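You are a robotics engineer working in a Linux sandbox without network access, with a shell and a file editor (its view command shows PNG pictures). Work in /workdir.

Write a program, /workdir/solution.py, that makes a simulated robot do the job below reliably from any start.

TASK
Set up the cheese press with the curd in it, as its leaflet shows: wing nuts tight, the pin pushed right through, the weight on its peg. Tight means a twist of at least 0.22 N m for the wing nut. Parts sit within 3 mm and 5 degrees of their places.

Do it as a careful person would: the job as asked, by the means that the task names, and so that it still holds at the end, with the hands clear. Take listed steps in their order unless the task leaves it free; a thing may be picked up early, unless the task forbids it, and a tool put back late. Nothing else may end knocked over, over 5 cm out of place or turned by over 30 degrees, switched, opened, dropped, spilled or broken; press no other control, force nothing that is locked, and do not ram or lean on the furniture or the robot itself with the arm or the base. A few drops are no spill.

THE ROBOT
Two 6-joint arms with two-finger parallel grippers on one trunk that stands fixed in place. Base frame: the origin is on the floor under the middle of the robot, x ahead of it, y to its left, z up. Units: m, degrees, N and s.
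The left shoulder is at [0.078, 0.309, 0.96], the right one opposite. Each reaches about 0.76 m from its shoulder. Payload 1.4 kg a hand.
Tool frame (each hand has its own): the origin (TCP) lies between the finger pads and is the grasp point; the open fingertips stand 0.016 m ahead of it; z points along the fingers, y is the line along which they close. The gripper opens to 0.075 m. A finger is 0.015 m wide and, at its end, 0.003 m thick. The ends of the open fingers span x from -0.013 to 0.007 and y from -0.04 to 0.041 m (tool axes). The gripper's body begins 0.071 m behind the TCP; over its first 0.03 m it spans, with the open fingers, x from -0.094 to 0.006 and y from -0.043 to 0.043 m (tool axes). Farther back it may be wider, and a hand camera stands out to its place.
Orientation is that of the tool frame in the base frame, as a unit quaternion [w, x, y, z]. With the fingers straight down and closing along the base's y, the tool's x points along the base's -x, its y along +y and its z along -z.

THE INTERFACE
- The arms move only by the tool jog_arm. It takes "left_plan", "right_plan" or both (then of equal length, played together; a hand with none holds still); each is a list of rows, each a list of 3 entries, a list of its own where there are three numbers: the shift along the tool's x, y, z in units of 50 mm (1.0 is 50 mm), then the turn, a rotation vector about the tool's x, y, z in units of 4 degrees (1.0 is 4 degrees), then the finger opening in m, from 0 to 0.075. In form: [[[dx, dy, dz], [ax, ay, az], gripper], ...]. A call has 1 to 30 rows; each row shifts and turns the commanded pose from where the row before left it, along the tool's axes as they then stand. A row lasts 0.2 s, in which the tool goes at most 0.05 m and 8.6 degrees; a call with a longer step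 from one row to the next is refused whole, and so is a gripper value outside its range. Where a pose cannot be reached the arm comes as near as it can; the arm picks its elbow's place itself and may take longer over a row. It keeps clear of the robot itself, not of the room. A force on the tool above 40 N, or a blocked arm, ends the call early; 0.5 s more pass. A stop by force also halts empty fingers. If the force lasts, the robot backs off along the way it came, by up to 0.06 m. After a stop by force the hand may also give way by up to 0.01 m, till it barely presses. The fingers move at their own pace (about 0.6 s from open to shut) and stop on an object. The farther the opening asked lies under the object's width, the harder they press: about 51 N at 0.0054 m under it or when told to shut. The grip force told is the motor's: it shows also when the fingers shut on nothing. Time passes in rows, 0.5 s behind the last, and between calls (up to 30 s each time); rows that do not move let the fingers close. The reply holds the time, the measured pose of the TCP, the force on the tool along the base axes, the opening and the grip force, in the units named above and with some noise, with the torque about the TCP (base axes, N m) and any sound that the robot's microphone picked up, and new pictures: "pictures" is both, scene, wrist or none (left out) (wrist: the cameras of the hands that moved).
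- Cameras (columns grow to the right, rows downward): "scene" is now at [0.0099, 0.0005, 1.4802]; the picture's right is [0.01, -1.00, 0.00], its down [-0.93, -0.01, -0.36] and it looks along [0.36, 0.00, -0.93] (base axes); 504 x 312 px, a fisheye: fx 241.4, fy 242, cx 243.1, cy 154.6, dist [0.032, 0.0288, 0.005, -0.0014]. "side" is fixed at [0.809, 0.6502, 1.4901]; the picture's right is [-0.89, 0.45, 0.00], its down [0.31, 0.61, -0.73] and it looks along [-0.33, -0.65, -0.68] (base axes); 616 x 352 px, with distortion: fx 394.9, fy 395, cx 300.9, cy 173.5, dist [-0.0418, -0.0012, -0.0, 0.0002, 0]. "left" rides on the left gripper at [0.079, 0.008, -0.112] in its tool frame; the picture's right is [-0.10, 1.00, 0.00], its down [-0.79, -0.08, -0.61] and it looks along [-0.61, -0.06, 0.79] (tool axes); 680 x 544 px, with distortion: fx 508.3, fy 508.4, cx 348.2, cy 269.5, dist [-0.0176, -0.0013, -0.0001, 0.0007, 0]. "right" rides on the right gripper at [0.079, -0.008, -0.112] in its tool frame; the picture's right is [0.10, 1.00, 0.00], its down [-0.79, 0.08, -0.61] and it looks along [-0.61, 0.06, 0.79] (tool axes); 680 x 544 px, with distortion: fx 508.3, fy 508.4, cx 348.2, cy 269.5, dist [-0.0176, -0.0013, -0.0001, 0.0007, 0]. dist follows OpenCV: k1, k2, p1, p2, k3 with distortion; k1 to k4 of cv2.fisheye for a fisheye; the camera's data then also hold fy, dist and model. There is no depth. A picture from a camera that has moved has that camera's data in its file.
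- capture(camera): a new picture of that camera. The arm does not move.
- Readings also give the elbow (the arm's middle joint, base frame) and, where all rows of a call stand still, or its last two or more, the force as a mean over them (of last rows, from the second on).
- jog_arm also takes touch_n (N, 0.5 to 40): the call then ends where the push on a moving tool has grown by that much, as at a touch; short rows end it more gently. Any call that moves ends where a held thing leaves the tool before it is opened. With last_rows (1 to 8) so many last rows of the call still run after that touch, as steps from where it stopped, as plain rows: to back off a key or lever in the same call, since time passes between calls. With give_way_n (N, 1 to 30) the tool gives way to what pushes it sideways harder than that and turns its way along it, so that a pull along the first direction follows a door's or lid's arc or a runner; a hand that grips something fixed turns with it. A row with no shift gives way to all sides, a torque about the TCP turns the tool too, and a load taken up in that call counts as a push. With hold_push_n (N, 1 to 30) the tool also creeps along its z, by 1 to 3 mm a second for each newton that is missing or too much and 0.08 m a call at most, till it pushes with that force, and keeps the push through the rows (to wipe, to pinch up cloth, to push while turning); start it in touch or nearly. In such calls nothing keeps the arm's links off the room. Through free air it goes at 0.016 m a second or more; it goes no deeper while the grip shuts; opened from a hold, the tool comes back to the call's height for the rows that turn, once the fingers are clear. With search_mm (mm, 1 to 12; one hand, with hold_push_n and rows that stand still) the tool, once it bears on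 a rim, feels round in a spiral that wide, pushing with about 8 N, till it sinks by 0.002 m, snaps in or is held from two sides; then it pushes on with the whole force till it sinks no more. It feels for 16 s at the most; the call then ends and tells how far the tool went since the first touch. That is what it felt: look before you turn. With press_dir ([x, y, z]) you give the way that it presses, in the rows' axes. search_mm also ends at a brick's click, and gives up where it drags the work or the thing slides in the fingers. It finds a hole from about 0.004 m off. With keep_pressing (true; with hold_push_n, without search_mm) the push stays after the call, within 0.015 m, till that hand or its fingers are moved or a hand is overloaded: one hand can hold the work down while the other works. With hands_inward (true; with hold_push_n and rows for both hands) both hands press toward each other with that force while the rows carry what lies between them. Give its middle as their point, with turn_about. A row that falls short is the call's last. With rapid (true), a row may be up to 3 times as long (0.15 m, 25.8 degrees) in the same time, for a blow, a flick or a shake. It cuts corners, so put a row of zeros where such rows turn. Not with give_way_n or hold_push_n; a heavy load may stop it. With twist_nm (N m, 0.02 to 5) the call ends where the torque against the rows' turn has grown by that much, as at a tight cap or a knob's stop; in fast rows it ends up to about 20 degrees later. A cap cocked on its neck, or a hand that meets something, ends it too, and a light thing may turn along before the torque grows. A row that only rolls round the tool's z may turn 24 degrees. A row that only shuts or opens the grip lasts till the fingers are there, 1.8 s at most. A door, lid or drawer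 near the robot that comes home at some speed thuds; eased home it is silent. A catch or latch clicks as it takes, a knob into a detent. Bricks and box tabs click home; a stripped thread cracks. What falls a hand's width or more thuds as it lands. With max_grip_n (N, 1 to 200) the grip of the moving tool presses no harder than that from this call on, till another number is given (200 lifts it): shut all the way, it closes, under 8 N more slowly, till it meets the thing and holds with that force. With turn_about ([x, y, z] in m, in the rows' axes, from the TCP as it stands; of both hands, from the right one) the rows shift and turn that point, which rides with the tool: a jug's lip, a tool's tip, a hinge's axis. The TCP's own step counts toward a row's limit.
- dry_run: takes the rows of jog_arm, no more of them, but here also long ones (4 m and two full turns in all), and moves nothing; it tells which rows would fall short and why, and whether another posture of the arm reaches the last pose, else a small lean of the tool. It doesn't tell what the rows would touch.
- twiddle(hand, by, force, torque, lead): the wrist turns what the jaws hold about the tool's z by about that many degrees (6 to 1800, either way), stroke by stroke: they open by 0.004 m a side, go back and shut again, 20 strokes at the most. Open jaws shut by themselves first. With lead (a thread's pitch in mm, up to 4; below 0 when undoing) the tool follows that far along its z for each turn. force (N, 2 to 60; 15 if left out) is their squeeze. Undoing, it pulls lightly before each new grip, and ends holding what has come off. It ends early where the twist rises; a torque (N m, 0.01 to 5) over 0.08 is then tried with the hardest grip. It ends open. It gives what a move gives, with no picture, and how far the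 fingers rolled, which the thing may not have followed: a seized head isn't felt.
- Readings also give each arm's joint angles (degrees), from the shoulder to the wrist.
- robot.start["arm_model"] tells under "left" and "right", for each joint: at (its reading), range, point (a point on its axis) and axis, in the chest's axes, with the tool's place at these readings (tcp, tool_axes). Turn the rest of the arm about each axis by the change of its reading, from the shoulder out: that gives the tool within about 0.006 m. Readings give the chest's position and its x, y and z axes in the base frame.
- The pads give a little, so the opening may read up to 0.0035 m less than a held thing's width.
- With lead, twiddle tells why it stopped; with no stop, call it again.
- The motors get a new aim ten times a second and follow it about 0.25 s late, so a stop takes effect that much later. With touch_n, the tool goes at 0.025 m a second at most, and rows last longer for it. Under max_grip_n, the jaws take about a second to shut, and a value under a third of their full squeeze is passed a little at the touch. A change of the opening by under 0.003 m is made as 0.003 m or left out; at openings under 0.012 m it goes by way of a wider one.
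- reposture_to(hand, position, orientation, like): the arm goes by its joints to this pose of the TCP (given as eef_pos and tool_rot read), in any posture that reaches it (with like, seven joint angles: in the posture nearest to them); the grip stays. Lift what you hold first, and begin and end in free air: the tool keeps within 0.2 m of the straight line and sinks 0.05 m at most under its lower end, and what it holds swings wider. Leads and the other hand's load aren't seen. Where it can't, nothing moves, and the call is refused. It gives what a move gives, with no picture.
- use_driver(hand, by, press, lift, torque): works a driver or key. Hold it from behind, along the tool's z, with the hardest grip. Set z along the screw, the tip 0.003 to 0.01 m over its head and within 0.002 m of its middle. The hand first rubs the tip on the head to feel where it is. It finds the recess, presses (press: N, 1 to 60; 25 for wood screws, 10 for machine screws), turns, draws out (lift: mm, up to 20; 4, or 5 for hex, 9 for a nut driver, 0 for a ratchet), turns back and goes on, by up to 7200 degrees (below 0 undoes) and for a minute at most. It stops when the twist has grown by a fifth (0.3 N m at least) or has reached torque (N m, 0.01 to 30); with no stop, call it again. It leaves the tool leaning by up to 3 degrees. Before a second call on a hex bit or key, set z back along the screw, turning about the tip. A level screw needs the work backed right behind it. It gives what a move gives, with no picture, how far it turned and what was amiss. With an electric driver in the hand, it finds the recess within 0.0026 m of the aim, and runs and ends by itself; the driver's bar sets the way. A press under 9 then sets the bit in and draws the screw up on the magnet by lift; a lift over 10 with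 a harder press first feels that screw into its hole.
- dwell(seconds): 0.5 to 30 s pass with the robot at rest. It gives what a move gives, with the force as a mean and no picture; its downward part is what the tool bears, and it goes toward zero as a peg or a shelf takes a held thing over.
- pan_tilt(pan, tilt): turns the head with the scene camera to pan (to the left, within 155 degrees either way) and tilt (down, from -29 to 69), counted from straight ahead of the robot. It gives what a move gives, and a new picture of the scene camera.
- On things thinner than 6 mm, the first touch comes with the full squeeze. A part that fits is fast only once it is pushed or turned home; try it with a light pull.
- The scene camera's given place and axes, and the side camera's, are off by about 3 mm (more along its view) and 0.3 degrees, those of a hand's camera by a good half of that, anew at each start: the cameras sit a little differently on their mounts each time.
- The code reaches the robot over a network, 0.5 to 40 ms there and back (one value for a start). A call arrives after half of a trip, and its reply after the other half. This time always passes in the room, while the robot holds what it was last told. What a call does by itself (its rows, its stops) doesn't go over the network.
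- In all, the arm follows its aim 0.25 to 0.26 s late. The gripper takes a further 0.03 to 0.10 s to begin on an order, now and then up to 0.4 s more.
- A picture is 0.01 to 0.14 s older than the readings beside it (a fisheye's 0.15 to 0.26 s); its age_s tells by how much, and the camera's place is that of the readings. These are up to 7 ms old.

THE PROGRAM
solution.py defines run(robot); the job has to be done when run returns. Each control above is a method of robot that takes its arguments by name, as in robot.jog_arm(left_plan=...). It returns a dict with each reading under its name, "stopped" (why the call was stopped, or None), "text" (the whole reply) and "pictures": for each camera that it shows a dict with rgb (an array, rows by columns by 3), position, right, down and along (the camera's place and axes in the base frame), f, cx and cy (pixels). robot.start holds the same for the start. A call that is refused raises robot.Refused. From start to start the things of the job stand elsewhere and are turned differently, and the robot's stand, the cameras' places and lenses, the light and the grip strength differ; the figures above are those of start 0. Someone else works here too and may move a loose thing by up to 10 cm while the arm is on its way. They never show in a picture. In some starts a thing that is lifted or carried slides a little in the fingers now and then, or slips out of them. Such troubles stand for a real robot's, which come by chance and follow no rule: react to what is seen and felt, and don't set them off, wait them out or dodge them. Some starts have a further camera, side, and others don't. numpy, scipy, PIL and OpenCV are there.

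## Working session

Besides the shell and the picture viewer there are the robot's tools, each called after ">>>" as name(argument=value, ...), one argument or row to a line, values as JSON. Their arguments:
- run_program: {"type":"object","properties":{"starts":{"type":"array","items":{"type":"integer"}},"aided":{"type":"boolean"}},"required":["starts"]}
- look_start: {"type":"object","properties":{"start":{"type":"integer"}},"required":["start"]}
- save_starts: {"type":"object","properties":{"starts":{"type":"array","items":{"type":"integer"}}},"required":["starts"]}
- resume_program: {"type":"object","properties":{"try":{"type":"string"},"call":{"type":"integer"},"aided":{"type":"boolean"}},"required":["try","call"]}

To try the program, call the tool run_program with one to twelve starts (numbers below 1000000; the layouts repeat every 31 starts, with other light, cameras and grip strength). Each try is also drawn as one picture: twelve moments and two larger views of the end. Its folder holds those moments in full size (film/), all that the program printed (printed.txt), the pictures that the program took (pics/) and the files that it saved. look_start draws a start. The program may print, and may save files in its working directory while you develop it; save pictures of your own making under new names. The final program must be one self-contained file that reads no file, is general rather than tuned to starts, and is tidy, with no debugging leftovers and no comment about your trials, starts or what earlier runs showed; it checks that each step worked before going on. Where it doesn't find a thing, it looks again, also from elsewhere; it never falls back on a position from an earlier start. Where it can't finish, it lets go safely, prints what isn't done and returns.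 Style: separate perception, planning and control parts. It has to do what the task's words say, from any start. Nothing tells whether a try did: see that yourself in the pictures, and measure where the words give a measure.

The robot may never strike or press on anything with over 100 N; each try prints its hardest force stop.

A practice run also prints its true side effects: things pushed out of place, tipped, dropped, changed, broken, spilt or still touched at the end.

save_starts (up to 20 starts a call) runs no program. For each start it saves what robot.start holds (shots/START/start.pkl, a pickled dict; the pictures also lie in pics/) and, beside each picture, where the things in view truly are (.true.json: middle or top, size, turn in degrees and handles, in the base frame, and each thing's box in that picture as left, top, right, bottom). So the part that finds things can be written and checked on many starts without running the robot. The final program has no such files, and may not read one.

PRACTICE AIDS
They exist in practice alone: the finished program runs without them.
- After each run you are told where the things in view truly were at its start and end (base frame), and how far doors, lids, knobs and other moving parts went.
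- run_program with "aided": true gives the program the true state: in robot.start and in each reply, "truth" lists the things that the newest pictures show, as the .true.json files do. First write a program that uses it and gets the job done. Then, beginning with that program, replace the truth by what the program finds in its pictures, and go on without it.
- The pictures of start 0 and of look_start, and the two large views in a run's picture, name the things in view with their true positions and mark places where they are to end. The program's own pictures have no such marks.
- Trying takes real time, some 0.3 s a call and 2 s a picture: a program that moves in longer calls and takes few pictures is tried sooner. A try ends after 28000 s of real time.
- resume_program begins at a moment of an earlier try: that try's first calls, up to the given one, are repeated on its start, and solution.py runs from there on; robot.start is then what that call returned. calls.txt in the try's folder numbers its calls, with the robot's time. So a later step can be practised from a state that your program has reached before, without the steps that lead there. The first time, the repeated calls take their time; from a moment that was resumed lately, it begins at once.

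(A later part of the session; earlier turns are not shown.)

```bash
cd /workdir && cat src/24_search.py src/26_scene.py
```

```text
def climb(score, spread, rng, rounds=7, count=80):
    """The best step near nought, by drawing steps from a cloud that follows the better ones."""
    mean, cloud = np.zeros(len(spread)), np.diag(np.square(spread))
    for _ in range(rounds):
        steps = mean + rng.normal(size=(count, len(mean))) @ np.linalg.cholesky(cloud).T
        steps[0] = mean
        best = steps[np.argsort(-score(steps, mean))[:count // 8]]
        cloud, mean = 0.35 * cloud + 0.65 * (best - mean).T @ (best - mean) / len(best), best.mean(axis=0)
    return mean


def at_most(rows, count):
    """Every so many of the rows, and for how many each stands."""
    picked = np.linspace(0, len(rows) - 1, min(count, len(rows))).astype(int)
    return rows[picked], len(rows) / max(len(picked), 1)


def likeness(stuff):
    """How much each label speaks for a stuff."""
    akin = {"pale": {"brass": 0.2}, "brass": {"pale": 0, "dark": 0, "red": -0.3}, "red": {"dark": -0.2},
            "grey": {"dark": -0.2}, "green": {"dark": 0}}.get(stuff, {})
    return np.array([1 if other == stuff else akin.get(other, -0.8) for other in STUFFS] + [0], np.float32)


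class Sheet:
    """What is not yet explained in a view: its pixels' stuffs and the run of its edges."""

    def __init__(self, view, wood):
        self.view, self.labels = view, view.labels(wood)
        slopes = view.slopes.astype(np.float32)
        runs = slopes[..., 1:] / (slopes[..., :1] + 0.03 ** 2) * (self.labels != UNKNOWN)[..., None]
        self.runs = (127 * cv2.GaussianBlur(runs, (0, 0), 1.3)).astype(np.int8)

    def explain(self, thing):
        covered = self.view.covered([(thing.shape, thing.pose(self.view.postures))], 2)
        own = covered & (likeness(thing.shape.stuff)[self.labels] >= 0)
        self.runs[own if thing.kind in FLAT else covered] = 0
        self.labels[own] = UNKNOWN

    def colour_score(self, shape, poses, count=100):
        """Pixels for and against the shape's stuff under it, for poses in the camera's axes; and their sum."""
        eye = inverse(poses[0])[:3, 3]
        skin, share = at_most(shape.tinted[np.sum((eye - shape.tinted[:, 0]) * shape.tinted[:, 1], axis=1) > 0], count)
        points = carry(poses, skin[:, 0])
        areas = np.maximum(-np.sum(points * spin(poses, skin[:, 1]), axis=-1), 0) / np.maximum(points[..., 2], 0.05) ** 3
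        areas *= share * (1.5 * shape.step * self.view.lens.focal[0]) ** 2
        labels = self.labels.ravel()[self.view.lens.index(points)]
        return np.sum(areas * likeness(shape.stuff)[labels], axis=1), np.sum(areas[0] * (labels[0] != UNKNOWN))

    def edge_score(self, shape, poses, count=120):
        """The same for the pixels along its edges."""
        line, lens = Outline(shape, np.eye(4), inverse(poses[0])[:3, 3]), self.view.lens
        rows, share = at_most(np.c_[line.points, line.tangents, line.trust], count)
        along = np.subtract(*lens.project(carry(poses[0], np.array([rows[:, :3] + rows[:, 3:6] * shape.step,
                                                                    rows[:, :3]])))) @ [1, 1j]
        weights = 6 * share * rows[:, 6] * np.abs(along)
        across = -np.exp(2j * np.angle(along))
        index = lens.index(carry(poses, rows[:, :3]))
        runs, known = self.runs.reshape(-1, 2)[index], self.labels.ravel()[index] != UNKNOWN
        fits = ((runs[..., 0] * across.real + runs[..., 1] * across.imag) / 127 - 0.1) * known
        return fits @ weights, 0.5 * weights @ known[0]


class Search:
    """Finds things on the table by their colours and edges in a set of views."""

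    CELL = 0.006
    LEVELS = np.array([0.005, 0.014, 0.023, 0.035, 0.05, 0.075])

    def __init__(self, scene, sheets, cells):
        self.scene, self.sheets = scene, sheets
        self.low, self.cells = cells.min(axis=0) - 0.16, cells
        self.size = tuple(np.round((cells.max(axis=0) + 0.16 - self.low) / self.CELL).astype(int) + 1)
        self.ground = scene.ground(cells)
        voxels = np.dstack([np.repeat(cells[:, None], len(self.LEVELS), 1), self.ground[:, None] + self.LEVELS])
        self.pixels = [s.view.lens.index(carry(inverse(s.view.pose()), voxels)) for s in sheets]

    def slots(self, places):
        return tuple(np.moveaxis(np.round((places - self.low) / self.CELL).astype(int), -1, 0))

    def evidence(self, stuff):
        """For each cell and level, how well the views agree that this stuff is there."""
        labels = np.array([sheet.labels.ravel()[pixels] for sheet, pixels in zip(self.sheets, self.pixels)])
        volume = np.zeros(self.size + (len(self.LEVELS),), np.float32)
        volume[self.slots(self.cells)] = likeness(stuff)[labels].sum(axis=0) / (np.sum(labels != UNKNOWN, axis=0) + 1)
        return volume

    def guesses(self, kind, count):
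        """Resting poses that fill the evidence and leave little of it round them, the best first."""
        shape, found = SHAPES[kind], []
        volume = self.evidence(shape.stuff)
        strength = cv2.blur(volume.max(axis=2), (2, 2))[self.slots(self.cells)]
        seeds = np.argsort(-strength)[:2500]
        seeds = seeds[strength[seeds] > min(0.4 * strength.max(), strength.max())]
        volume, step = np.maximum(volume, -0.2), max(0.004, shape.reach / 12)
        for down in [-Z] + RESTS.get(kind, []):
            rest = resting(kind, down)
            span = spaced(*both(shape.reach + 0.008), step)
            probes = grid(span, span, self.LEVELS)
            local = carry(inverse(rest), probes)
            gaps = np.min([s.distance(local) for s in shape.solids if s.stuff == shape.stuff], axis=0)
            inner, outer = (at_most(probes[pick], 60)[0] for pick in (gaps < MM, (gaps > 0.005) & (gaps < 0.012)))
            if not len(inner):
                continue
            weights = np.r_[np.full(len(inner), 1 / len(inner)), np.full(len(outer), -0.4 / len(outer))]
            probes = np.vstack([inner, outer])
            levels = np.searchsorted(self.LEVELS, probes[:, 2])
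            upright = kind in ROUND and not down[0]
            for yaw in [0] if upright else spaced(0, 2 * np.pi, min(0.5, 0.02 / shape.reach)):
                offsets = np.round(spin(turn(Z * yaw), probes)[:, :2] / self.CELL).astype(int)
                rows, columns = (at[:, None] + by for at, by in zip(self.slots(self.cells[seeds]), offsets.T))
                scores = volume[rows.clip(0, self.size[0] - 1), columns.clip(0, self.size[1] - 1), levels] @ weights
                for best in np.argsort(-scores)[:40 if upright else 4]:
                    cell = seeds[best]
                    found.append((scores[best], shift([*self.cells[cell], self.ground[cell]]) @ turn(Z * yaw) @ rest))
        poses = []
        for _, pose in sorted(found, key=lambda entry: -entry[0]):
            if len(poses) < count and all(unlike(kind, pose, other) for other in poses):
                poses.append(pose)
        return poses

    def best_sheets(self, shape, pose, count):
        areas = [s.colour_score(shape, (inverse(s.view.pose()) @ pose)[None], 30)[1] for s in self.sheets]
        return [self.sheets[i] for i in np.argsort(areas)[::-1][:count] if areas[i] > 0]

    def score(self, shape, poses, sheets):
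        """How well each pose fits, and what a perfect fit of the first would give."""
        scores, full = np.zeros(len(poses)), 1
        for sheet in sheets:
            local = inverse(sheet.view.pose()) @ poses
            for part, most in (sheet.colour_score(shape, local), sheet.edge_score(shape, local)):
                scores, full = scores + part, full + most
        return scores, full

    def polish(self, kind, pose, rounds):
        shape = SHAPES[kind]
        sheets, middle = self.best_sheets(shape, pose, 5), carry(pose, shape.middle)
        swing, flat = min(16, 0.65 / shape.reach), 0.001 if kind in FLAT else 1

        def moved(steps):
            turns = steps[..., 3:] - (kind in ROUND) * (steps[..., 3:] @ pose[:3, 2])[..., None] * pose[:3, 2]
            return shift(steps[..., :3]) @ turn(turns, middle) @ pose

        spread = spread_of([4, 4, 4 * flat], [swing * flat, swing * flat, swing])
        return moved(climb(lambda steps, _: self.score(shape, moved(steps), sheets)[0], spread, self.scene.rng, rounds))

    def find(self, kind):
        """The best fitting thing of a kind, or None."""
        shape = SHAPES[kind]

        def merit(pose):
            return self.score(shape, pose[None], self.sheets)[0][0]

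        poses = sorted((self.polish(kind, pose, 3) for pose in self.guesses(kind, 8)), key=merit, reverse=True)[:3]
        poses += [turn(Z * np.pi, carry(pose, shape.middle)) @ pose for pose in poses[:1] if kind not in ROUND]
        things = [Thing(kind, self.polish(kind, pose, 6), loose_spread(kind)) for pose in poses]
        for thing in things:
            views = [sheet.view for sheet in self.best_sheets(shape, thing.pose(), 6)]
            adjust(views, [thing], [thing.error], reaches=(5, 3))
        best = max(things, key=lambda thing: merit(thing.pose()), default=None)
        if best:
            (score,), full = self.score(shape, best.pose()[None], self.sheets)
            best.fit = score / (full + 300), full
            if score / (full + 300) > 0.2:
                return best
        return None


def unlike(kind, first, second):
    """Whether two poses of a part are more than a small step apart."""
    shape = SHAPES[kind]
    axes = [2] if kind in ROUND or kind == "pin" else [0, 2]
    cosines = np.sum(first[:3, axes] * second[:3, axes], axis=0)
    if kind in ("pillar", "curd", "weight", "board", "holder", "nut"):
        cosines[0] = abs(cosines[0])
    return norm(carry(first, shape.middle) - carry(second, shape.middle)) > 0.016 or cosines.min() < np.cos(35 * DEG)


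def loose_spread(kind):
    return spread_of([5, 5, 0.05], [0.02, 0.02, 3]) if kind in FLAT else spread_of(4, 8)


def calibrate(limb, sheets, boards, rng):
    """Sets an arm's joint offsets so that the boards lie on the green of its pictures."""
    def score(steps, _):
        total = -200 * np.sum(np.square(steps / limb.offsets.spread), axis=1)
        for sheet in sheets:
            tools = shift(-steps @ limb.drift.T) @ limb.chain.tool(sheet.view.postures[limb.hand].joints() + steps)
            for board in boards:
                total += sheet.colour_score(board.shape, inverse(tools @ limb.camera.local()) @ board.pose(), 400)[0]
        return total

    limb.offsets.value = limb.offsets.value + climb(score, limb.offsets.spread, rng, 11, 120)


class Table:
    """The table top's edges, and the two leaflets that lean at its back, from the head's picture."""

    WIDTH = 1.2

    def __init__(self, sheet, rng):
        self.sheet, self.rng = sheet, rng
        self.blue = np.log(sheet.view.rgb[..., 2].astype(np.float32) + 8).ravel()
        self.blue[np.isin(sheet.labels, [STUFFS.index("green"), UNKNOWN]).ravel()] = np.nan
        xs = spaced(0.15, 0.45, 0.004)[::-1]
        labels = sheet.labels.ravel()[self.index(grid(xs, spaced(-0.35, 0.35, 0.01), [TABLE_TOP]))]
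        floor = np.isin(labels, [STUFFS.index("red"), STUFFS.index("dark")]).reshape(len(xs), -1).mean(axis=1)
        self.near = xs[np.argmax(np.cumsum(0.35 - floor))] + 0.01
        sides = grid(spaced(self.near + 0.04, 0.8, 0.01), [0], [TABLE_TOP])
        lefts = spaced(0.35, 0.8, 0.003)[:, None, None]
        steps = self.step(sides + Y * lefts, Y) + self.step(sides + Y * (lefts - self.WIDTH), -Y)
        self.left = lefts[np.argmax(steps), 0, 0]
        self.right = self.left - self.WIDTH
        self.leaflets = [self.leaflet(side) for side in (1, -1)]

    def index(self, points):
        return self.sheet.view.lens.index(carry(inverse(self.sheet.view.pose()), points))

    def step(self, points, way):
        """How much paler it is beyond the points than before them, as paper and walls are against wood."""
        rises = [self.blue[self.index(points + way * gap)] - self.blue[self.index(points - way * gap)]
                 for gap in (0.004, 0.008, 0.016)]
        return np.nan_to_num(np.clip(rises, -0.3, 0.8)).sum(axis=(0, -1))

    def leaflet(self, side):
        """The pose of the middle of a leaflet's foot."""
        foot = grid([0], spaced(*both(0.22), 0.012), [0])

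        def poses(places):
            return pose_of(rotation(Z * places[..., 2:]), places * [1, 1, 0] + Z * TABLE_TOP)

        def fit(places):
            return self.step(carry(poses(places), foot), X)

        middle = (self.left + self.right) / 2
        places = grid(spaced(0.58, 0.9, 0.008), middle + side * spaced(0.12, 0.42, 0.03), spaced(*both(0.3), 0.05))
        best = places[np.argmax(fit(places))]
        return poses(best + climb(lambda steps, _: fit(best + steps), [0.004, 0.02, 0.03], self.rng))


class Scene:
    """What is known of the table and of the things on it."""

    def __init__(self, limbs):
        self.limbs, self.things, self.wood = limbs, [], {}
        self.rng, self.table = np.random.default_rng(0), None

    def all(self, kind):
        return [thing for thing in self.things if thing.kind == kind]

    def loose(self):
        """The things that no hand holds."""
        return [thing for thing in self.things if thing.parent not in HANDS]

    def ground(self, places):
        """The height of the table, or of the board or the base on it."""
        heights = np.full(len(places), TABLE_TOP)
        for thing in self.all("board") + self.all("base"):
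            slab = thing.shape.solids[0]
            under = slab.distance(carry(inverse(thing.pose()), np.c_[places, heights * 0 + TABLE_TOP + MM])) < 0
            heights[under] = TABLE_TOP + slab.corners[:, 2].max()
        return heights

    def room_distance(self, points):
        """How far the points are from the table, the wall and the leaflets."""
        top = np.maximum(points[..., 2] - TABLE_TOP, self.table.near - 0.01 - points[..., 0])
        gaps = np.minimum(top, points[..., 1] - self.table.right)
        for pose in self.table.leaflets:
            gaps = np.minimum(gaps, LEAFLET.distance(carry(inverse(pose), points)))
        return gaps

    def cells(self, step):
        """Places on the table in front of the leaflets."""
        table = self.table
        places = grid(np.arange(table.near - 0.01, 0.82, step), np.arange(table.right + 0.005, table.left, step))
        behind = [carry(inverse(pose), np.c_[places, np.zeros(len(places))]) for pose in table.leaflets]
        return places[np.all([(p[:, 0] < -0.005) | (np.abs(p[:, 1]) > 0.23) for p in behind], axis=0)]

    def sheets(self, views):
        for camera in {view.camera.parent for view in views} - set(self.wood):
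            self.wood[camera] = wood_tint([view for view in views if view.camera.parent == camera])
        return [Sheet(view, self.wood[view.camera.parent]) for view in views]

    def learn_table(self, view):
        """From the head's picture: the table and its two boards."""
        sheet, = self.sheets([view])
        self.table, self.things = Table(sheet, self.rng), []
        search = Search(self, [sheet], self.cells(Search.CELL))
        for _ in range(2):
            board = search.find("board")
            if not board:
                raise Trouble("the boards are not to be seen")
            self.things.append(board)
            sheet.explain(board)

    def learn_things(self, head_view, views):
        """From the hands' pictures: how the arms truly stand, and where the parts are."""
        sheets = self.sheets(views)
        for hand, limb in self.limbs.items():
            own = [sheet for sheet in sheets if sheet.view.camera is limb.camera]
            calibrate(limb, own, self.things, self.rng)
            self.tie([sheet.view for sheet in own], [], (12, 8))
        self.tie(views + [head_view], self.things, (6, 4))
        for kinds in (["base"], list(COUNTS)):
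            self.search(sheets, kinds, self.cells(Search.CELL))
            self.tie(views + [head_view], self.things, (5, 3))

    def search(self, sheets, kinds, cells):
        """Adds what is still missing of these kinds, as far as it shows."""
        search = Search(self, sheets, cells)
        for sheet, thing in itertools.product(sheets, self.things):
            if thing.kind != "board":
                sheet.explain(thing)
        for kind in kinds:
            for _ in range(COUNTS[kind] - len(self.all(kind))):
                thing = search.find(kind)
                if thing:
                    self.things.append(thing)
                    for sheet in sheets:
                        sheet.explain(thing)

    def tie(self, views, free, reaches):
        """Fits the arms' errors, and the places of the free things, to many views at once."""
        hands = {view.camera.parent for view in views} & set(HANDS)
        errors = [error for hand in sorted(hands) for error in self.limbs[hand].errors()]
        errors += [view.postures[view.camera.parent].error if view.camera.parent else view.camera.error
                   for view in views]
        adjust(views, self.things, errors + [thing.error for thing in free], self.things, reaches)
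```

```bash
cd /workdir && cat src/50_space.py src/70_rig.py; cat dev/x_survey.py dev/fake.py dev/viz.py; cat tmp/sv.py tmp/p19.py
```

```text
# ======================================================================================
# Planning
# ======================================================================================

class Space:
    """The room as one arm has to keep clear of it."""

    FAR = 0.04

    def __init__(self, scene, hand, postures, without=()):
        self.scene, self.limb = scene, postures[hand].limb
        self.chain = self.limb.chain
        other = postures[HANDS[hand == "left"]]
        self.other_balls = other.limb.chain.balls(other.joints())
        self.bodies = other.bodies() + [(t.shape, t.pose(postures)) for t in scene.things
                                        if t.parent != hand and t not in without]

    def distance(self, points):
        """How far the points are from everything, up to FAR."""
        flat = points.reshape(-1, 3)
        gaps = np.minimum(self.scene.room_distance(flat), self.FAR)
        low, high = flat.min(axis=0) - self.FAR, flat.max(axis=0) + self.FAR
        for shape, pose in self.bodies:
            corners = carry(pose, shape.corners)
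            first, last = corners.min(axis=0), corners.max(axis=0)
            if np.all(first < high) and np.all(last > low):
                near = np.flatnonzero(np.all((flat > first - self.FAR) & (flat < last + self.FAR), axis=1))
                gaps[near] = np.minimum(gaps[near], shape.distance(carry(inverse(pose), flat[near])))
        return gaps.reshape(points.shape[:-1])

    def arm_room(self, joints):
        """Room round the forearm and wrist; the other arm is given a wide berth."""
        centres, radii = self.chain.balls(joints)
        tools = self.chain.tool(joints)
        outer = np.concatenate([centres, carry(tools, np.array([[0, 0, 0], [-0.05, 0, -0.08], [0.07, 0, -0.11]]))], -2)
        apart = norm(outer[..., None, :] - self.other_balls[0]).min(axis=(-1, -2)) - 0.11
        beside = np.min(self.scene.room_distance(centres) - radii, axis=-1)
        return np.minimum(apart, beside)

    def room(self, joints, probes):
        """The least gap at each posture; probes are points of the hand and its load in the tool frame."""
        gaps = self.distance(carry(self.chain.tool(joints), probes)).min(axis=-1)
        return np.minimum(gaps, self.arm_room(joints))

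    def sweep(self, first, last):
        """Postures about a centimetre apart on the straight line between two."""
        travel = np.abs(last - first) @ [0.5, 0.5, 0.4, 0.25, 0.2, 0.13]
        return np.linspace(first, last, int(travel / 0.015) + 2)

    def route(self, first, last, probes, margin=0.018):
        """Postures to pass on a free way between two, or None."""
        ends = self.chain.tool(np.array([first, last]))
        spare = self.room(np.array([first, last]), probes) - 2 * MM

        def free(stops):
            path = np.vstack([self.sweep(a, b) for a, b in zip(stops, stops[1:])])
            tools = self.chain.tool(path)
            away = norm(tools[:, None, :3, 3] - ends[:, :3, 3])
            return np.all(self.room(path, probes) > np.minimum(margin, np.min(spare + 0.2 * away, axis=1)))

        def raised(joints, tool):
            """The posture itself, and ones with the hand higher up and drawn in."""
            inward = unit((self.chain.foot - tool[:3, 3]) * [1, 1, 0])
            moves = [shift(Z * up + inward * back) @ turn(np.cross(Z, inward) * swing * DEG, tool[:3, 3]) @ tool
                     for up, back, swing in ((0.05, 0, 0), (0.1, 0.03, 0), (0.1, 0, 20), (0.17, 0.06, 15),
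                                             (0.24, 0.08, 30))]
            higher = self.chain.solve(np.array(moves))
            return [[]] + [[q] for q in higher[self.chain.spare(higher) > 2 * DEG]]

        ways = [[first, *up, *down, last] for up in raised(first, ends[0]) for down in raised(last, ends[1])]
        ways.sort(key=lambda stops: sum(len(self.sweep(a, b)) for a, b in zip(stops, stops[1:])))
        hubs = [np.r_[q[0], np.array([15, 75, 55, 90]) * DEG, q[5]] for q in (first, last)]
        ways += [[first, *up, *hubs, *down, last]
                 for up in raised(first, ends[0])[:3] for down in raised(last, ends[1])[:3]]
        return next((stops[1:] for stops in ways if free(stops)), None)


def hand_probes(gap, load=None, fine=False):
    """Points on the hand, and on the thing that it holds, in the tool frame."""
    bodies = hand_bodies(np.eye(4), gap) + ([load] if load else [])
    return np.vstack([carry(pose, shape.points if fine and shape is not PALM else shape.sparse)
                      for shape, pose in bodies])


def effort(first, last):
    return np.abs(last - first) @ [1, 1, 1, 0.7, 0.7, 0.5]


def aimed_postures(limb, targets, distances, rng, pixel_ray=(0, -0.2, 1)):
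    """Reachable postures whose hand camera looks at the targets from these distances."""
    count, chain = len(targets), limb.chain
    bearing = np.arctan2(*(targets - chain.foot)[:, 1::-1].T)
    yaw, pitch, lean = rng.uniform([-110, -30, -35], [110, 45, 35], (count, 3)).T * DEG
    axes = tool_axes(bearing + yaw, pitch, lean)
    mount = limb.camera.local()
    offsets = mount[:3, 3] + distances[:, None] * (mount[:3, :3] @ unit(pixel_ray))
    joints = chain.solve(pose_of(axes, targets - (axes @ offsets[..., None])[..., 0]))
    radius = norm((chain.tool(np.nan_to_num(joints))[:, :3, 3] - chain.foot)[:, :2])
    return joints[(chain.spare(joints) > 7 * DEG) & (radius > 0.25) & (np.abs(joints[:, 0]) < 75 * DEG)]


def sight(limb, lens, joints, points):
    """How well the open hand's camera shows each point from each posture, 0 to 1, and from where."""
    tools = limb.chain.tool(joints)
    cameras = tools @ limb.camera.local()
    local = carry(inverse(cameras), points)
    pixels = lens.project(local)
    mask = lens.covered([(shape, inverse(limb.camera.local()) @ pose)
                         for shape, pose in hand_bodies(np.eye(4), WIDE_OPEN)], 12)
    shown = lens.shows(pixels, 25) & (sample(mask, pixels, cv2.INTER_NEAREST) == 0)
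    return shown * np.minimum(1, (0.33 / norm(local)) ** 2), unit(cameras[:, None, :3, 3] - points)


def survey_postures(space, lens, cells, start, count, rng):
    """Postures whose pictures together show the cells, from more than one side."""
    targets = cells[rng.integers(len(cells), size=4000)]
    joints = aimed_postures(space.limb, targets, rng.uniform(0.3, 0.48, len(targets)), rng)[:500]
    joints = joints[space.room(joints, hand_probes(WIDE_OPEN)) > 0.025]
    quality, ways = sight(space.limb, lens, joints, cells)
    quality = quality * np.clip(1.5 * ways[..., 2], 0, 1)
    chosen, want = [], np.ones(quality.shape)
    for _ in range(count):
        best = np.argmax(np.sum(quality * want, axis=1))
        alike = np.exp(-(angle_between(ways, ways[best]) / (20 * DEG)) ** 2)
        want *= 1 - np.sqrt(quality[best]) * (0.6 + 0.35 * alike)
        chosen.append(joints[best])
    ordered = [start]
    while chosen:
        ordered.append(chosen.pop(int(np.argmin(effort(ordered[-1], np.array(chosen))))))
    return ordered[1:]


# ======================================================================================
# Control
# ======================================================================================

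class Arm:
    """Turns wanted joint angles into rows. Friction keeps each joint behind its command, so the
    command is led by that much, on the side that the joint is heading for."""

    STIFFNESS = np.array([80, 80, 80, 10, 10, 10.0])

    def __init__(self, start, hand):
        self.hand, self.limb = hand, Limb(start, hand)
        self.chain = self.limb.chain
        self.lead = np.array([0.42, 1.35, 1.15, 1.05, 0.85, 0.95]) * DEG
        self.droop, self.heading, self.extra = np.zeros(6), np.zeros(6), np.zeros(6)
        self.opening, self.posture = WIDE_OPEN, None
        self.note(start)
        self.rest_command()

    def note(self, reading):
        read = self.chain.solve(read_tool(reading, self.hand))
        told = np.array(reading[self.hand + "_joint angles"])[Chain.JOINTS] * DEG
        read = read if np.abs(read - told).max() < DEG else told
        last, self.gap = self.posture, reading[self.hand + "_finger_gap"]
        self.posture = Posture(self.limb, read, self.heading, self.gap)
        if last:
            self.posture.error.value = last.error.value * np.exp(-effort(last.read, read) / 1.5)

    def rest_command(self):
        """After a stop the robot's command is where the arm stands."""
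        self.command = self.posture.read.copy()
        self.command_pose = self.chain.tool(self.command)
        self.extra = np.zeros(6)

    def joints(self):
        return self.posture.joints()

    def tool(self):
        return self.posture.pose()

    def push_lead(self, joints, force, at, torque=(0, 0, 0)):
        """The extra lead with which the arm exerts a force at a point, and a torque."""
        return self.chain.screws(joints).T @ np.r_[force, np.cross(at, force) + torque] / self.STIFFNESS

    def rows_to(self, command, pace):
        """Rows from the present command to a new one."""
        count = 1
        while True:
            poses = self.chain.tool(np.linspace(self.command, command, count + 1))
            poses[0] = self.command_pose
            steps = inverse(poses[:-1]) @ poses[1:]
            shifts, turns = steps[:, :3, 3], rotation_vector(steps)
            size = max(norm(shifts).max() / 0.048, norm(turns).max() / (8.3 * DEG)) / pace
            if size <= 1:
                break
            count = max(count + 1, int(count * size))
        self.command, self.command_pose = command, poses[-1]
        return [[(s / 0.05).tolist(), (t / (4 * DEG)).tolist(), self.opening] for s, t in zip(shifts, turns)]

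    def rows_along(self, path, extra, pace):
        """Rows through true joint angles; extra is added to the lead."""
        rows, reached = [], self.joints()
        for joints in path:
            moving = np.abs(joints - reached) > 0.025 * DEG
            heading = np.where(moving, np.sign(joints - reached), self.heading)
            for goal in ([reached] if np.any(heading != self.heading) and pace < 1 else []) + [joints]:
                goal = np.where(moving, goal, reached)
                self.aim = goal - self.limb.bend(goal, heading) - self.posture.error.value
                command = self.aim + self.lead * heading + self.droop + extra
                rows += self.rows_to(command.clip(*(self.chain.limits + [0.01, -0.01]).T), 1)
            reached, self.heading, self.extra = goal, heading, extra
        return rows

    def learn(self, moved):
        """After a free move, what a joint still lags goes into its droop and lead."""
        lag = np.clip(self.aim - self.posture.read, -2 * DEG, 2 * DEG) * moved
        self.droop = self.droop + 0.85 * lag
        self.lead = np.clip(self.lead + 0.15 * lag * self.heading, 0.1 * DEG, 2.2 * DEG)

    def still(self, count):
        return [[[0, 0, 0], [0, 0, 0], self.opening]] * count


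class Rig:
    """The robot's calls, with the latest readings kept in the arms."""

    def __init__(self, robot):
        self.robot, self.reading = robot, robot.start
        self.arms = {hand: Arm(robot.start, hand) for hand in HANDS}
        self.head = None

    def postures(self):
        return {hand: arm.posture for hand, arm in self.arms.items()}

    def note(self, reading):
        self.reading = reading
        for arm in self.arms.values():
            arm.note(reading)

    def send(self, arm, rows, **options):
        """Plays the rows; False if the robot ended them early."""
        for first in range(0, len(rows), 30):
            self.note(self.robot.jog_arm(**{arm.hand + "_plan": rows[first:first + 30]}, pictures="none", **options))
            if self.reading["stopped"] or "out of reach" in self.reading["text"]:
                arm.rest_command()
                return False
        return True

    def follow(self, arm, path, pace=1.0, extra=np.zeros(6), free=True, **options):
        """Moves through true joint angles. A free move meets nothing, so its lag can be learnt from."""
        before = arm.joints()
        done = self.send(arm, arm.rows_along(path, extra, pace) + arm.still(1), **options)
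        if done and free:
            arm.learn(np.ptp(np.vstack([before, path]), axis=0) > 0.025 * DEG)
        return done

    def travel(self, arm, stops):
        """A long move, which slows down at its end."""
        last = stops[-2] if len(stops) > 1 else arm.joints()
        ease = min(0.5, 0.04 / (effort(last, stops[-1]) + 1e-9))
        return self.follow(arm, [*stops[:-1], stops[-1] + (last - stops[-1]) * ease, stops[-1]])

    def look(self, hand):
        picture = self.robot.capture(camera=hand)["pictures"][hand]
        return View(picture, self.arms[hand].limb.camera, self.postures())

    def look_from_head(self, pan=0, tilt=62):
        self.note(self.robot.pan_tilt(pan=pan, tilt=tilt))
        self.note(self.robot.dwell(seconds=0.5))
        picture = self.robot.capture(camera="scene")["pictures"]["scene"]
        return View(picture, Frame(read_camera(picture), spread_of(4, 0.35)), self.postures())


import pickle, time
class Sc:
    things = []
    def room_distance(self, P):
        return np.minimum(np.minimum(P[..., 2] - 0.90, P[..., 1] + 0.53), 0.62 + 0.25 * (P[..., 2] - 0.74) - P[..., 0])
PARK = {h: np.array([-25 * s, 2, 98, 75, 90, 0]) * DEG for h, s in (("left", 1), ("right", -0.8))}
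def run(robot):
    rig = Rig(robot); log = []; moves = []; rng = np.random.default_rng(0); sc = Sc()
    cap = robot.capture
    def state(): return {h: (a.posture.read.copy(), a.heading.copy(), a.gap) for h, a in rig.arms.items()}
    def go(h, q):
        a = rig.arms[h]; sp = Space(sc, h, rig.postures())
        r = sp.route(a.joints(), q, hand_probes(WIDE_OPEN))
        if r is None: print('no route', h); return False
        ok = rig.travel(a, r)
        moves.append((h, 'far', a.aim - a.posture.read, a.heading.copy(), a.command - a.posture.read, a.posture.read))
        if not ok: print(h, np.round(q / DEG), rig.reading['text'][:200])
        return ok
    for h in HANDS: go(h, PARK[h])
    rig.note(robot.pan_tilt(pan=0, tilt=62)); robot.dwell(seconds=0.5)
    log.append(('scene', robot.capture(camera='scene')['pictures']['scene'], state()))
    for h, ys in (("left", (-0.2, 0.58)), ("right", (-0.68, 0.1))):
        a = rig.arms[h]
        cells = grid(spaced(0.24, 0.76, 0.03), spaced(*ys, 0.03), [0.76])
        for i, q in enumerate(survey_postures(Space(sc, h, rig.postures()), Lens(robot.start['pictures'][h]), cells, a.joints(), 8, rng)):
            if not go(h, q): continue
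            log.append((h, robot.capture(camera=h)['pictures'][h], state()))
            if i % 4 == 1:
                for k in range(4):
                    rig.follow(a, [q], pace=0.5)
                    moves.append((h, k, a.aim - a.posture.read, a.heading.copy(), a.command - a.posture.read, a.posture.read, norm(a.tool()[:3, 3] - a.chain.tool(q)[:3, 3])))
        go(h, PARK[h])
    pickle.dump((robot.start, log, moves), open('survey.pkl', 'wb'))
    print('t', rig.reading['t'], 'cpu', round(time.process_time()), 'fine', np.round([m[-1] * 1000 for m in moves if m[1] != 'far'], 1))
"""kinematic stand-in for the robot: catches bugs before a real run"""
import pickle,sys,numpy as np
sys.path.insert(0,'/workdir/dev'); import lib as L
from scipy.spatial.transform import Rotation
class Fake:
    class Refused(Exception): pass
    def __init__(s,n):
        s.start=pickle.load(open(f'/workdir/shots/{n}/start.pkl','rb')); s.r={k:v for k,v in s.start.items() if k!='pictures'}; s.r['text']=''; s.r['stopped']=None
        s.c={h:L.Chain(s.start,h) for h in L.HANDS}; s.T={h:L.read_tool(s.start,h) for h in L.HANDS}; s.q={h:s.c[h].solve(s.T[h]) for h in L.HANDS}
    def jog_arm(s,left_plan=None,right_plan=None,**k):
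        for h,rows in(('left',left_plan),('right',right_plan)):
            if not rows: continue
            assert len(rows)<=30
            for d,w,g in rows:
                assert np.linalg.norm(d)<=1.0 and np.linalg.norm(w)*4<=(8.6 if np.hypot(w[0],w[1])>1e-9 else 24) and 0<=g<=0.075
                s.T[h]=s.T[h]@L.pose_of(L.rotation(np.array(w)*4*L.DEG),np.array(d)*0.05); c=s.c[h].solve(s.T[h]); assert np.isfinite(c).all()
                p=np.array([0.45,1.4,1.2,1.1,0.8,0.95])*L.DEG; s.q[h]=np.clip(s.q[h],c-p,c+p); s.r['t']+=0.2
            T=s.c[h].tool(s.q[h]); x,y,z,w=Rotation.from_matrix(T[:3,:3]).as_quat()
            s.r.update({h+'_eef_pos':T[:3,3],h+'_tool_rot':[w,x,y,z],h+'_joint angles':np.insert(s.q[h]/L.DEG,2,0),h+'_finger_gap':g})
        s.r['t']+=0.5
        return dict(s.r)
    def capture(s,camera): return dict(pictures=s.start['pictures'])
    def pan_tilt(s,**k): return dict(s.r)
    dwell=pan_tilt
from lib import *
import pickle
np.set_printoptions(suppress=True,precision=2,linewidth=170)
def overlay(view,seen,things=(),centre=None,half=None,size=400,flip=True,label='',dots=True,hand=False):
    """crop around 3D centre (half in m) or whole picture"""
    img=view.rgb[...,::-1]
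    if centre is None:
        s=size/img.shape[1]; uv=np.array([img.shape[1]/2,img.shape[0]/2]); H=int(img.shape[0]*s)
    else:
        uv=view.project(np.array([centre]))[0]; r=half*view.lens.focal[0]/norm(view.pose()[:3,3]-centre); s=size/(2*r); H=size
    f=-1 if flip and not view.lens.fisheye else 1
    A=np.array([[f*s,0,size/2-f*s*uv[0]],[0,f*s,H/2-f*s*uv[1]]])
    im=cv2.warpAffine(np.ascontiguousarray(img),A,(size,H),flags=cv2.INTER_CUBIC)
    def dot(px,c):
        for p in px@A[:,:2].T+A[:,2]: cv2.circle(im,(int(p[0]*16),int(p[1]*16)),16,c,-1,cv2.LINE_AA,4)
    if dots:
      for t in seen:
        P,px,n,_=view.edges_of(t,things)
        if not len(P): continue
        o,c=view.edges_near(px,n,3); good=np.max(c*(np.abs(o)<1),axis=1)>0.2
        dot(px[good],(255,60,0)); dot(px[~good],(255,0,255))
    if hand:
        for p in view.postures.values():
            for sh,T in p.bodies():
                P=Outline(sh,T,view.pose()[:3,3]).points; dot(view.project(P).clip(-1e3,2e3),(0,255,255))
    cv2.putText(im,label,(3,15),0,0.5,(0,255,255),1)
    return im
def sheet(ims,n,path='/workdir/tmp/a.png'):
    h=max(i.shape[0] for i in ims); w=max(i.shape[1] for i in ims)
    ims=[cv2.copyMakeBorder(i,0,h-i.shape[0],0,w-i.shape[1],0) for i in ims]
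    while len(ims)%n: ims.append(ims[0]*0)
    cv2.imwrite(path,np.vstack([np.hstack(ims[i:i+n]) for i in range(0,len(ims),n)]))
KIND={'cheese press base':'base','whey dish':'dish','cheese mould':'mould','cheese curd':'curd','round follower':'follower','press pillar':'pillar','press bridge':'bridge','press plunger':'plunger','press lever':'lever','pivot pin':'pin','iron weight':'weight','wing nut':'nut','lever board':'board','curd board':'board'}
import sys, pickle; sys.path[:0]=['/workdir/dev','/workdir/tmp']
from viz import *
import json
STARTS=[0,1,2,3,5,7,11,16,19,21,27,30]
def truth(s):
    out={}
    for c in ['scene','side','left','right']:
        try: t=json.load(open(f'/workdir/shots/{s%31}/pics/000_{c}.true.json'))['things']
        except: continue
        for x in t: out.setdefault((x['name'],tuple(x['centre'])),x)
    return [x for x in out.values() if x['name'] in KIND]
def load(s):
    start,log,moves=pickle.load(open(f'/workdir/runs/010_start{s}/survey.pkl','rb'))
    limbs={h:Limb(start,h) for h in HANDS}; views=[]
    for cam,pic,st in log:
        post={h:Posture(limbs[h],*st[h]) for h in HANDS}
        views.append(View(pic,limbs[cam].camera if cam in HANDS else Frame(read_camera(pic),spread_of(4,0.35)),post))
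    return start,limbs,views
from p4 import *
import resource
def run(s):
    t0=time.process_time(); start,limbs,views=load(s); sc=Scene(limbs); T=pickle.load(open(f'cal{s}.pkl','rb'))[2]
    try: sc.learn_table(views[0])
    except Trouble: pass
    sc.things=[Thing('board',shift([.003,-.002,0])@P,loose_spread('board')) for k,P in T if k=='board']; sc.table.leaflets[1]=shift([0.8,-.3,.74])
    for b in sc.things: b.fit=(1,1)
    t1=time.process_time()
    sc.learn_things(views[0],views[1:]); T=pickle.load(open(f'cal{s}.pkl','rb'))[2]; out=[]
    for k in list(COUNTS):
        ts=sc.all(k); ref=[P for kk,P in T if kk==k]
        if len(ts)<COUNTS.get(k,2): out.append(f'{k} MISSING')
        for t in ts:
            if not ref: out.append(f'{k} f{t.fit[0]:.2f}'); continue
            P=min(ref,key=lambda P:norm(carry(P,t.shape.middle)-t.middle())); d=norm(carry(P,t.shape.middle)-t.middle())/MM; a=angle_between(P[:3,2],t.pose()[:3,2])/DEG
            b=0 if k in ROUND or k=='pin' else angle_between(P[:3,0],t.pose()[:3,0])/DEG
            if k in('nut','board'): b=min(b,180-b)
            if k in('pillar','curd','weight'): a=min(a,180-a)
            out.append(f'{k} f{t.fit[0]:.2f}'+(f' **{d:.0f}mm {a:.0f} {b:.0f}' if d>8 or a>6 or b>6 else ''))
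    print(s,'cpu %.1f %.1f'%(t1-t0,time.process_time()-t1),resource.getrusage(0).ru_maxrss//1000,'|',', '.join(out),flush=True)
    pickle.dump(({h:[e.value for e in l.errors()] for h,l in limbs.items()},[v.postures[v.camera.parent].error.value for v in views[1:]],[(t.kind,t.pose()) for t in sc.things]),open(f'fnd{s}.pkl','wb'))
    return sc,views
if __name__=='__main__':
    for s in map(int,sys.argv[1:]): run(s)
```

View /workdir/start0/pics/000_side.png

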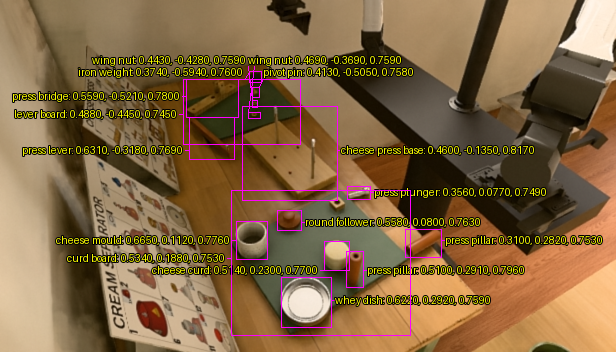

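```bash
cd /workdir; cat tmp/p4.py tmp/p5.py; python3 -c "
import json;print(json.dumps(json.load(open('shots/0/pics/000_scene.true.json')))[:2500])"
```

```text
from sv import *
import time
def tones(v):
    t=np.log(cv2.GaussianBlur(v.rgb,(0,0),0.8).astype(np.float32)+6)
    return t@np.float32([[1/3,1,0],[1/3,-1,1],[1/3,0,-1]])
def truth_poses(x):
    """candidate poses for a truth entry"""
    k=KIND[x['name']]; sh=SHAPES[k]; c=np.array(x['centre']); yaw=x['yaw']*DEG; t=x['tilt']*DEG
    mid=sh.middle.copy()
    if k=='board': return [pose_of(rotation(Z*(yaw+np.pi/2)),[c[0],c[1],0.74])]
    if k=='pin': Rs=[rotation(Z*(yaw+a))@rotation(Y*np.pi/2)@rotation(Z*30*DEG) for a in np.arange(4)*np.pi/2]
    elif t<0.02: Rs=[rotation(Z*(yaw+a)) for a in ((0,np.pi) if k in('lever','bridge') else (0,np.pi/2) if k=='nut' else (0,))]
    else: Rs=[rotation(rotation(Z*a)@X*t)@rotation(Z*yaw) for a in np.arange(0,6.28,0.26)]
    return [pose_of(R,c-R@mid) for R in Rs]
def calib(s):
    start,limbs,views=load(s); T=truth(s)
    boards=[Thing('board',truth_poses(x)[0],spread_of([1,1,0.01],[.01,.01,1])) for x in T if KIND[x['name']]=='board']
    base=[Thing('base',truth_poses(x)[0],spread_of([1,1,0.01],[.01,.01,1])) for x in T if KIND[x['name']]=='base']
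    rng=np.random.default_rng(0); co=[]
    for h in HANDS:
        V=[v for v in views if v.camera is limbs[h].camera]; data=[]
        for v in V:
            t=tones(v); g=np.clip((0.1-t[...,1])/0.2,-1,1); v.t=t
            m=v.lens.covered([(sh,inverse(v.pose())@P) for sh,P in v.postures[h].bodies()],6); m[435:]=1; g[m>0]=0
            data.append((v,g))
        P=np.vstack([carry(b.pose(),b.shape.skin[b.shape.skin[:,1,2]>0.5,0]) for b in boards])
        mean=np.zeros(6); cov=np.diag(limbs[h].offsets.spread**2)
        data=[(v,g,P[v.lens.shows(v.project(P),-60)]) for v,g in data]
        for it in range(12):
            d=rng.multivariate_normal(mean,cov,160); sc=0
            for v,g,p in data:
                if not len(p): continue
                C=shift(-d@limbs[h].drift.T)@limbs[h].chain.tool(v.postures[h].joints()+d)@limbs[h].camera.local()
                loc=carry(inverse(C),p)
                sc=sc+(sample(g,v.lens.project(loc))*(C[:,2,3,None]-0.75)/np.maximum(loc[...,2],0.1)**3*0.1).sum(1)
            sc=sc-2*np.sum((d/limbs[h].offsets.spread)**2,1)
            b=d[np.argsort(-sc)[:20]]; cov=0.4*cov+0.6*(b-mean).T@(b-mean)/len(b); mean=b.mean(0)
        co.append(np.round(mean/DEG,1))
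        limbs[h].offsets.value=mean
        free=limbs[h].errors()+[v.postures[h].error for v in V]
        adjust(V,boards+base,free,boards+base,(10,6))
    W=views[1:]
    free=[e for h in HANDS for e in limbs[h].errors()]+[v.postures[v.camera.parent].error for v in W]+[t.error for t in boards+base]
    adjust(W,boards+base,free,boards+base,(5,3))
    things=boards+base
    for x in T:
        k=KIND[x['name']]
        if k in('board','base'): continue
        c=[]
        for P in truth_poses(x):
            t=Thing(k,P,spread_of(2,4)); ms=matches_of(W,[t],[],4); c.append((sum(m.support()*m.weights.sum() for m in ms),t))
        t=max(c,key=lambda a:a[0])[1]; things.append(t)
    for t in things[3:]: adjust(W,[t],[t.error],things,(5,3))
    adjust(W,things,free+[t.error for t in things[3:]],things,(3,))
    print(s,*co,'->',*[np.round(limbs[h].offsets.value/DEG,1) for h in HANDS],*[np.round(limbs[h].camera.error.value[:3]/MM,1) for h in HANDS])
    print('   ',' '.join('%s %.2f'%(t.kind,np.mean([m.support() for m in matches_of(W,[t],things,3)])) for t in things),flush=True)
    pickle.dump(({h:[e.value for e in l.errors()] for h,l in limbs.items()},[v.postures[v.camera.parent].error.value for v in W],[(t.kind,t.pose()) for t in things]),open(f'cal{s}.pkl','wb'))
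def loaded(s):
    start,limbs,views=load(s); L,E,T=pickle.load(open(f'/workdir/tmp/cal{s}.pkl','rb'))
    for h in HANDS:
        for e,x in zip(limbs[h].errors(),L[h]): e.value=x
    for v,e in zip(views[1:],E): v.postures[v.camera.parent].error.value=e
    return start,limbs,views,[Thing(k,P,spread_of(2,4)) for k,P in T]
if __name__=='__main__':
    for s in map(int,sys.argv[1:]): calib(s)
from p4 import *
s=int(sys.argv[1]); start,limbs,views,things=loaded(s)
idx=list(map(int,sys.argv[2:]))
sheet([overlay(views[i],things,things,size=640,label=str(i))[70:] for i in idx],3)
{"time_s": 0.0, "things": [{"name": "cheese press base", "centre": [0.46, -0.135, 0.817], "size": [0.3, 0.13, 0.155], "yaw": -83.0, "tilt": 0, "foot_top_z": [0.74, 0.895], "box": [239, 81, 329, 131]}, {"name": "whey dish", "centre": [0.622, 0.292, 0.759], "size": [0.1, 0.1, 0.018], "yaw": 92.0, "tilt": 0, "foot_top_z": [0.75, 0.768], "box": [157, 62, 185, 86]}, {"name": "cheese mould", "centre": [0.665, 0.112, 0.776], "size": [0.067, 0.067, 0.052], "yaw": -64.0, "tilt": 0, "foot_top_z": [0.75, 0.802], "box": [207, 50, 226, 71]}, {"name": "cheese curd", "centre": [0.514, 0.23, 0.77], "size": [0.054, 0.054, 0.04], "yaw": 89.0, "tilt": 0, "foot_top_z": [0.75, 0.79], "box": [173, 85, 190, 103]}, {"name": "round follower", "centre": [0.558, 0.08, 0.763], "size": [0.058, 0.058, 0.026], "yaw": 3.0, "tilt": 0, "foot_top_z": [0.75, 0.776], "box": [216, 79, 231, 92]}, {"name": "press pillar", "centre": [0.51, 0.291, 0.796], "size": [0.026, 0.026, 0.092], "yaw": -69.0, "tilt": 0, "foot_top_z": [0.75, 0.842], "box": [155, 81, 171, 101]}, {"name": "press pillar", "centre": [0.31, 0.282, 0.753], "size": [0.026, 0.026, 0.092], "yaw": -85.0, "tilt": 90, "foot_top_z": [0.736, 0.769], "box": [157, 133, 166, 162]}, {"name":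 "press bridge", "centre": [0.559, -0.521, 0.78], "size": [0.208, 0.038, 0.061], "yaw": 27.0, "tilt": 0, "foot_top_z": [0.75, 0.811], "box": [355, 69, 394, 115]}, {"name": "press plunger", "centre": [0.356, 0.077, 0.749], "size": [0.022, 0.022, 0.058], "yaw": 89.0, "tilt": 85, "foot_top_z": [0.732, 0.767], "box": [218, 127, 226, 144]}, {"name": "press lever", "centre": [0.631, -0.318, 0.769], "size": [0.23, 0.014, 0.038], "yaw": 104.0, "tilt": 0, "foot_top_z": [0.75, 0.788], "box": [297, 62, 352, 83]}, {"name": "pivot pin", "centre": [0.413, -0.505, 0.758], "size": [0.018, 0.055, 0.016], "yaw": 172.0, "tilt": 0, "foot_top_z": [0.75, 0.766], "box": [373, 119, 387, 125]}, {"name": "iron weight", "centre": [0.374, -0.594, 0.76], "size": [0.044, 0.044, 0.028], "yaw": 121.0, "tilt": 17, "foot_top_z": [0.738, 0.782], "box": [395, 126, 408, 140]}, {"name": "wing nut", "centre": [0.469, -0.369, 0.759], "size": [0.037, 0.017, 0.018], "yaw": -12.0, "tilt": 0, "foot_top_z": [0.75, 0.768]}, {"name": "wing nut", "centre": [0.443, -0.428, 0.759], "size": [0.037, 0.017, 0.018], "yaw": -89.0, "tilt": 0, "foot_top_z": [0.75, 0.768]}, {"name": "lever board", "centre": [0.488, -0.445, 0.745], "size": [0.26, 0.32, 0.01], "yaw": -89.0, "tilt": 0, "foot_top_z": [0.74, 0.75], "b
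```

```bash
cd /workdir/tmp && export OMP_NUM_THREADS=1 OPENBLAS_NUM_THREADS=1 && cat > q1.py <<'E'
from p4 import *
kind=sys.argv[1]; half=float(sys.argv[2]); ims=[]
for s in map(int,sys.argv[3:]):
    start,limbs,views,things=loaded(s)
    for t in [t for t in things if t.kind==kind][:1]:
        ms=sorted(matches_of(views[1:],[t],things,3),key=lambda m:-m.weights.sum())[:2]
        for m in ms: ims.append(overlay(m.view,[t],things,t.middle(),half,200,label=str(s),dots=False))
sheet(ims,8)
E
python3 q1.py plunger 0.05 0 1 2 3 5 7 11 16 19 21 27 30
```

```text
(no output)
```

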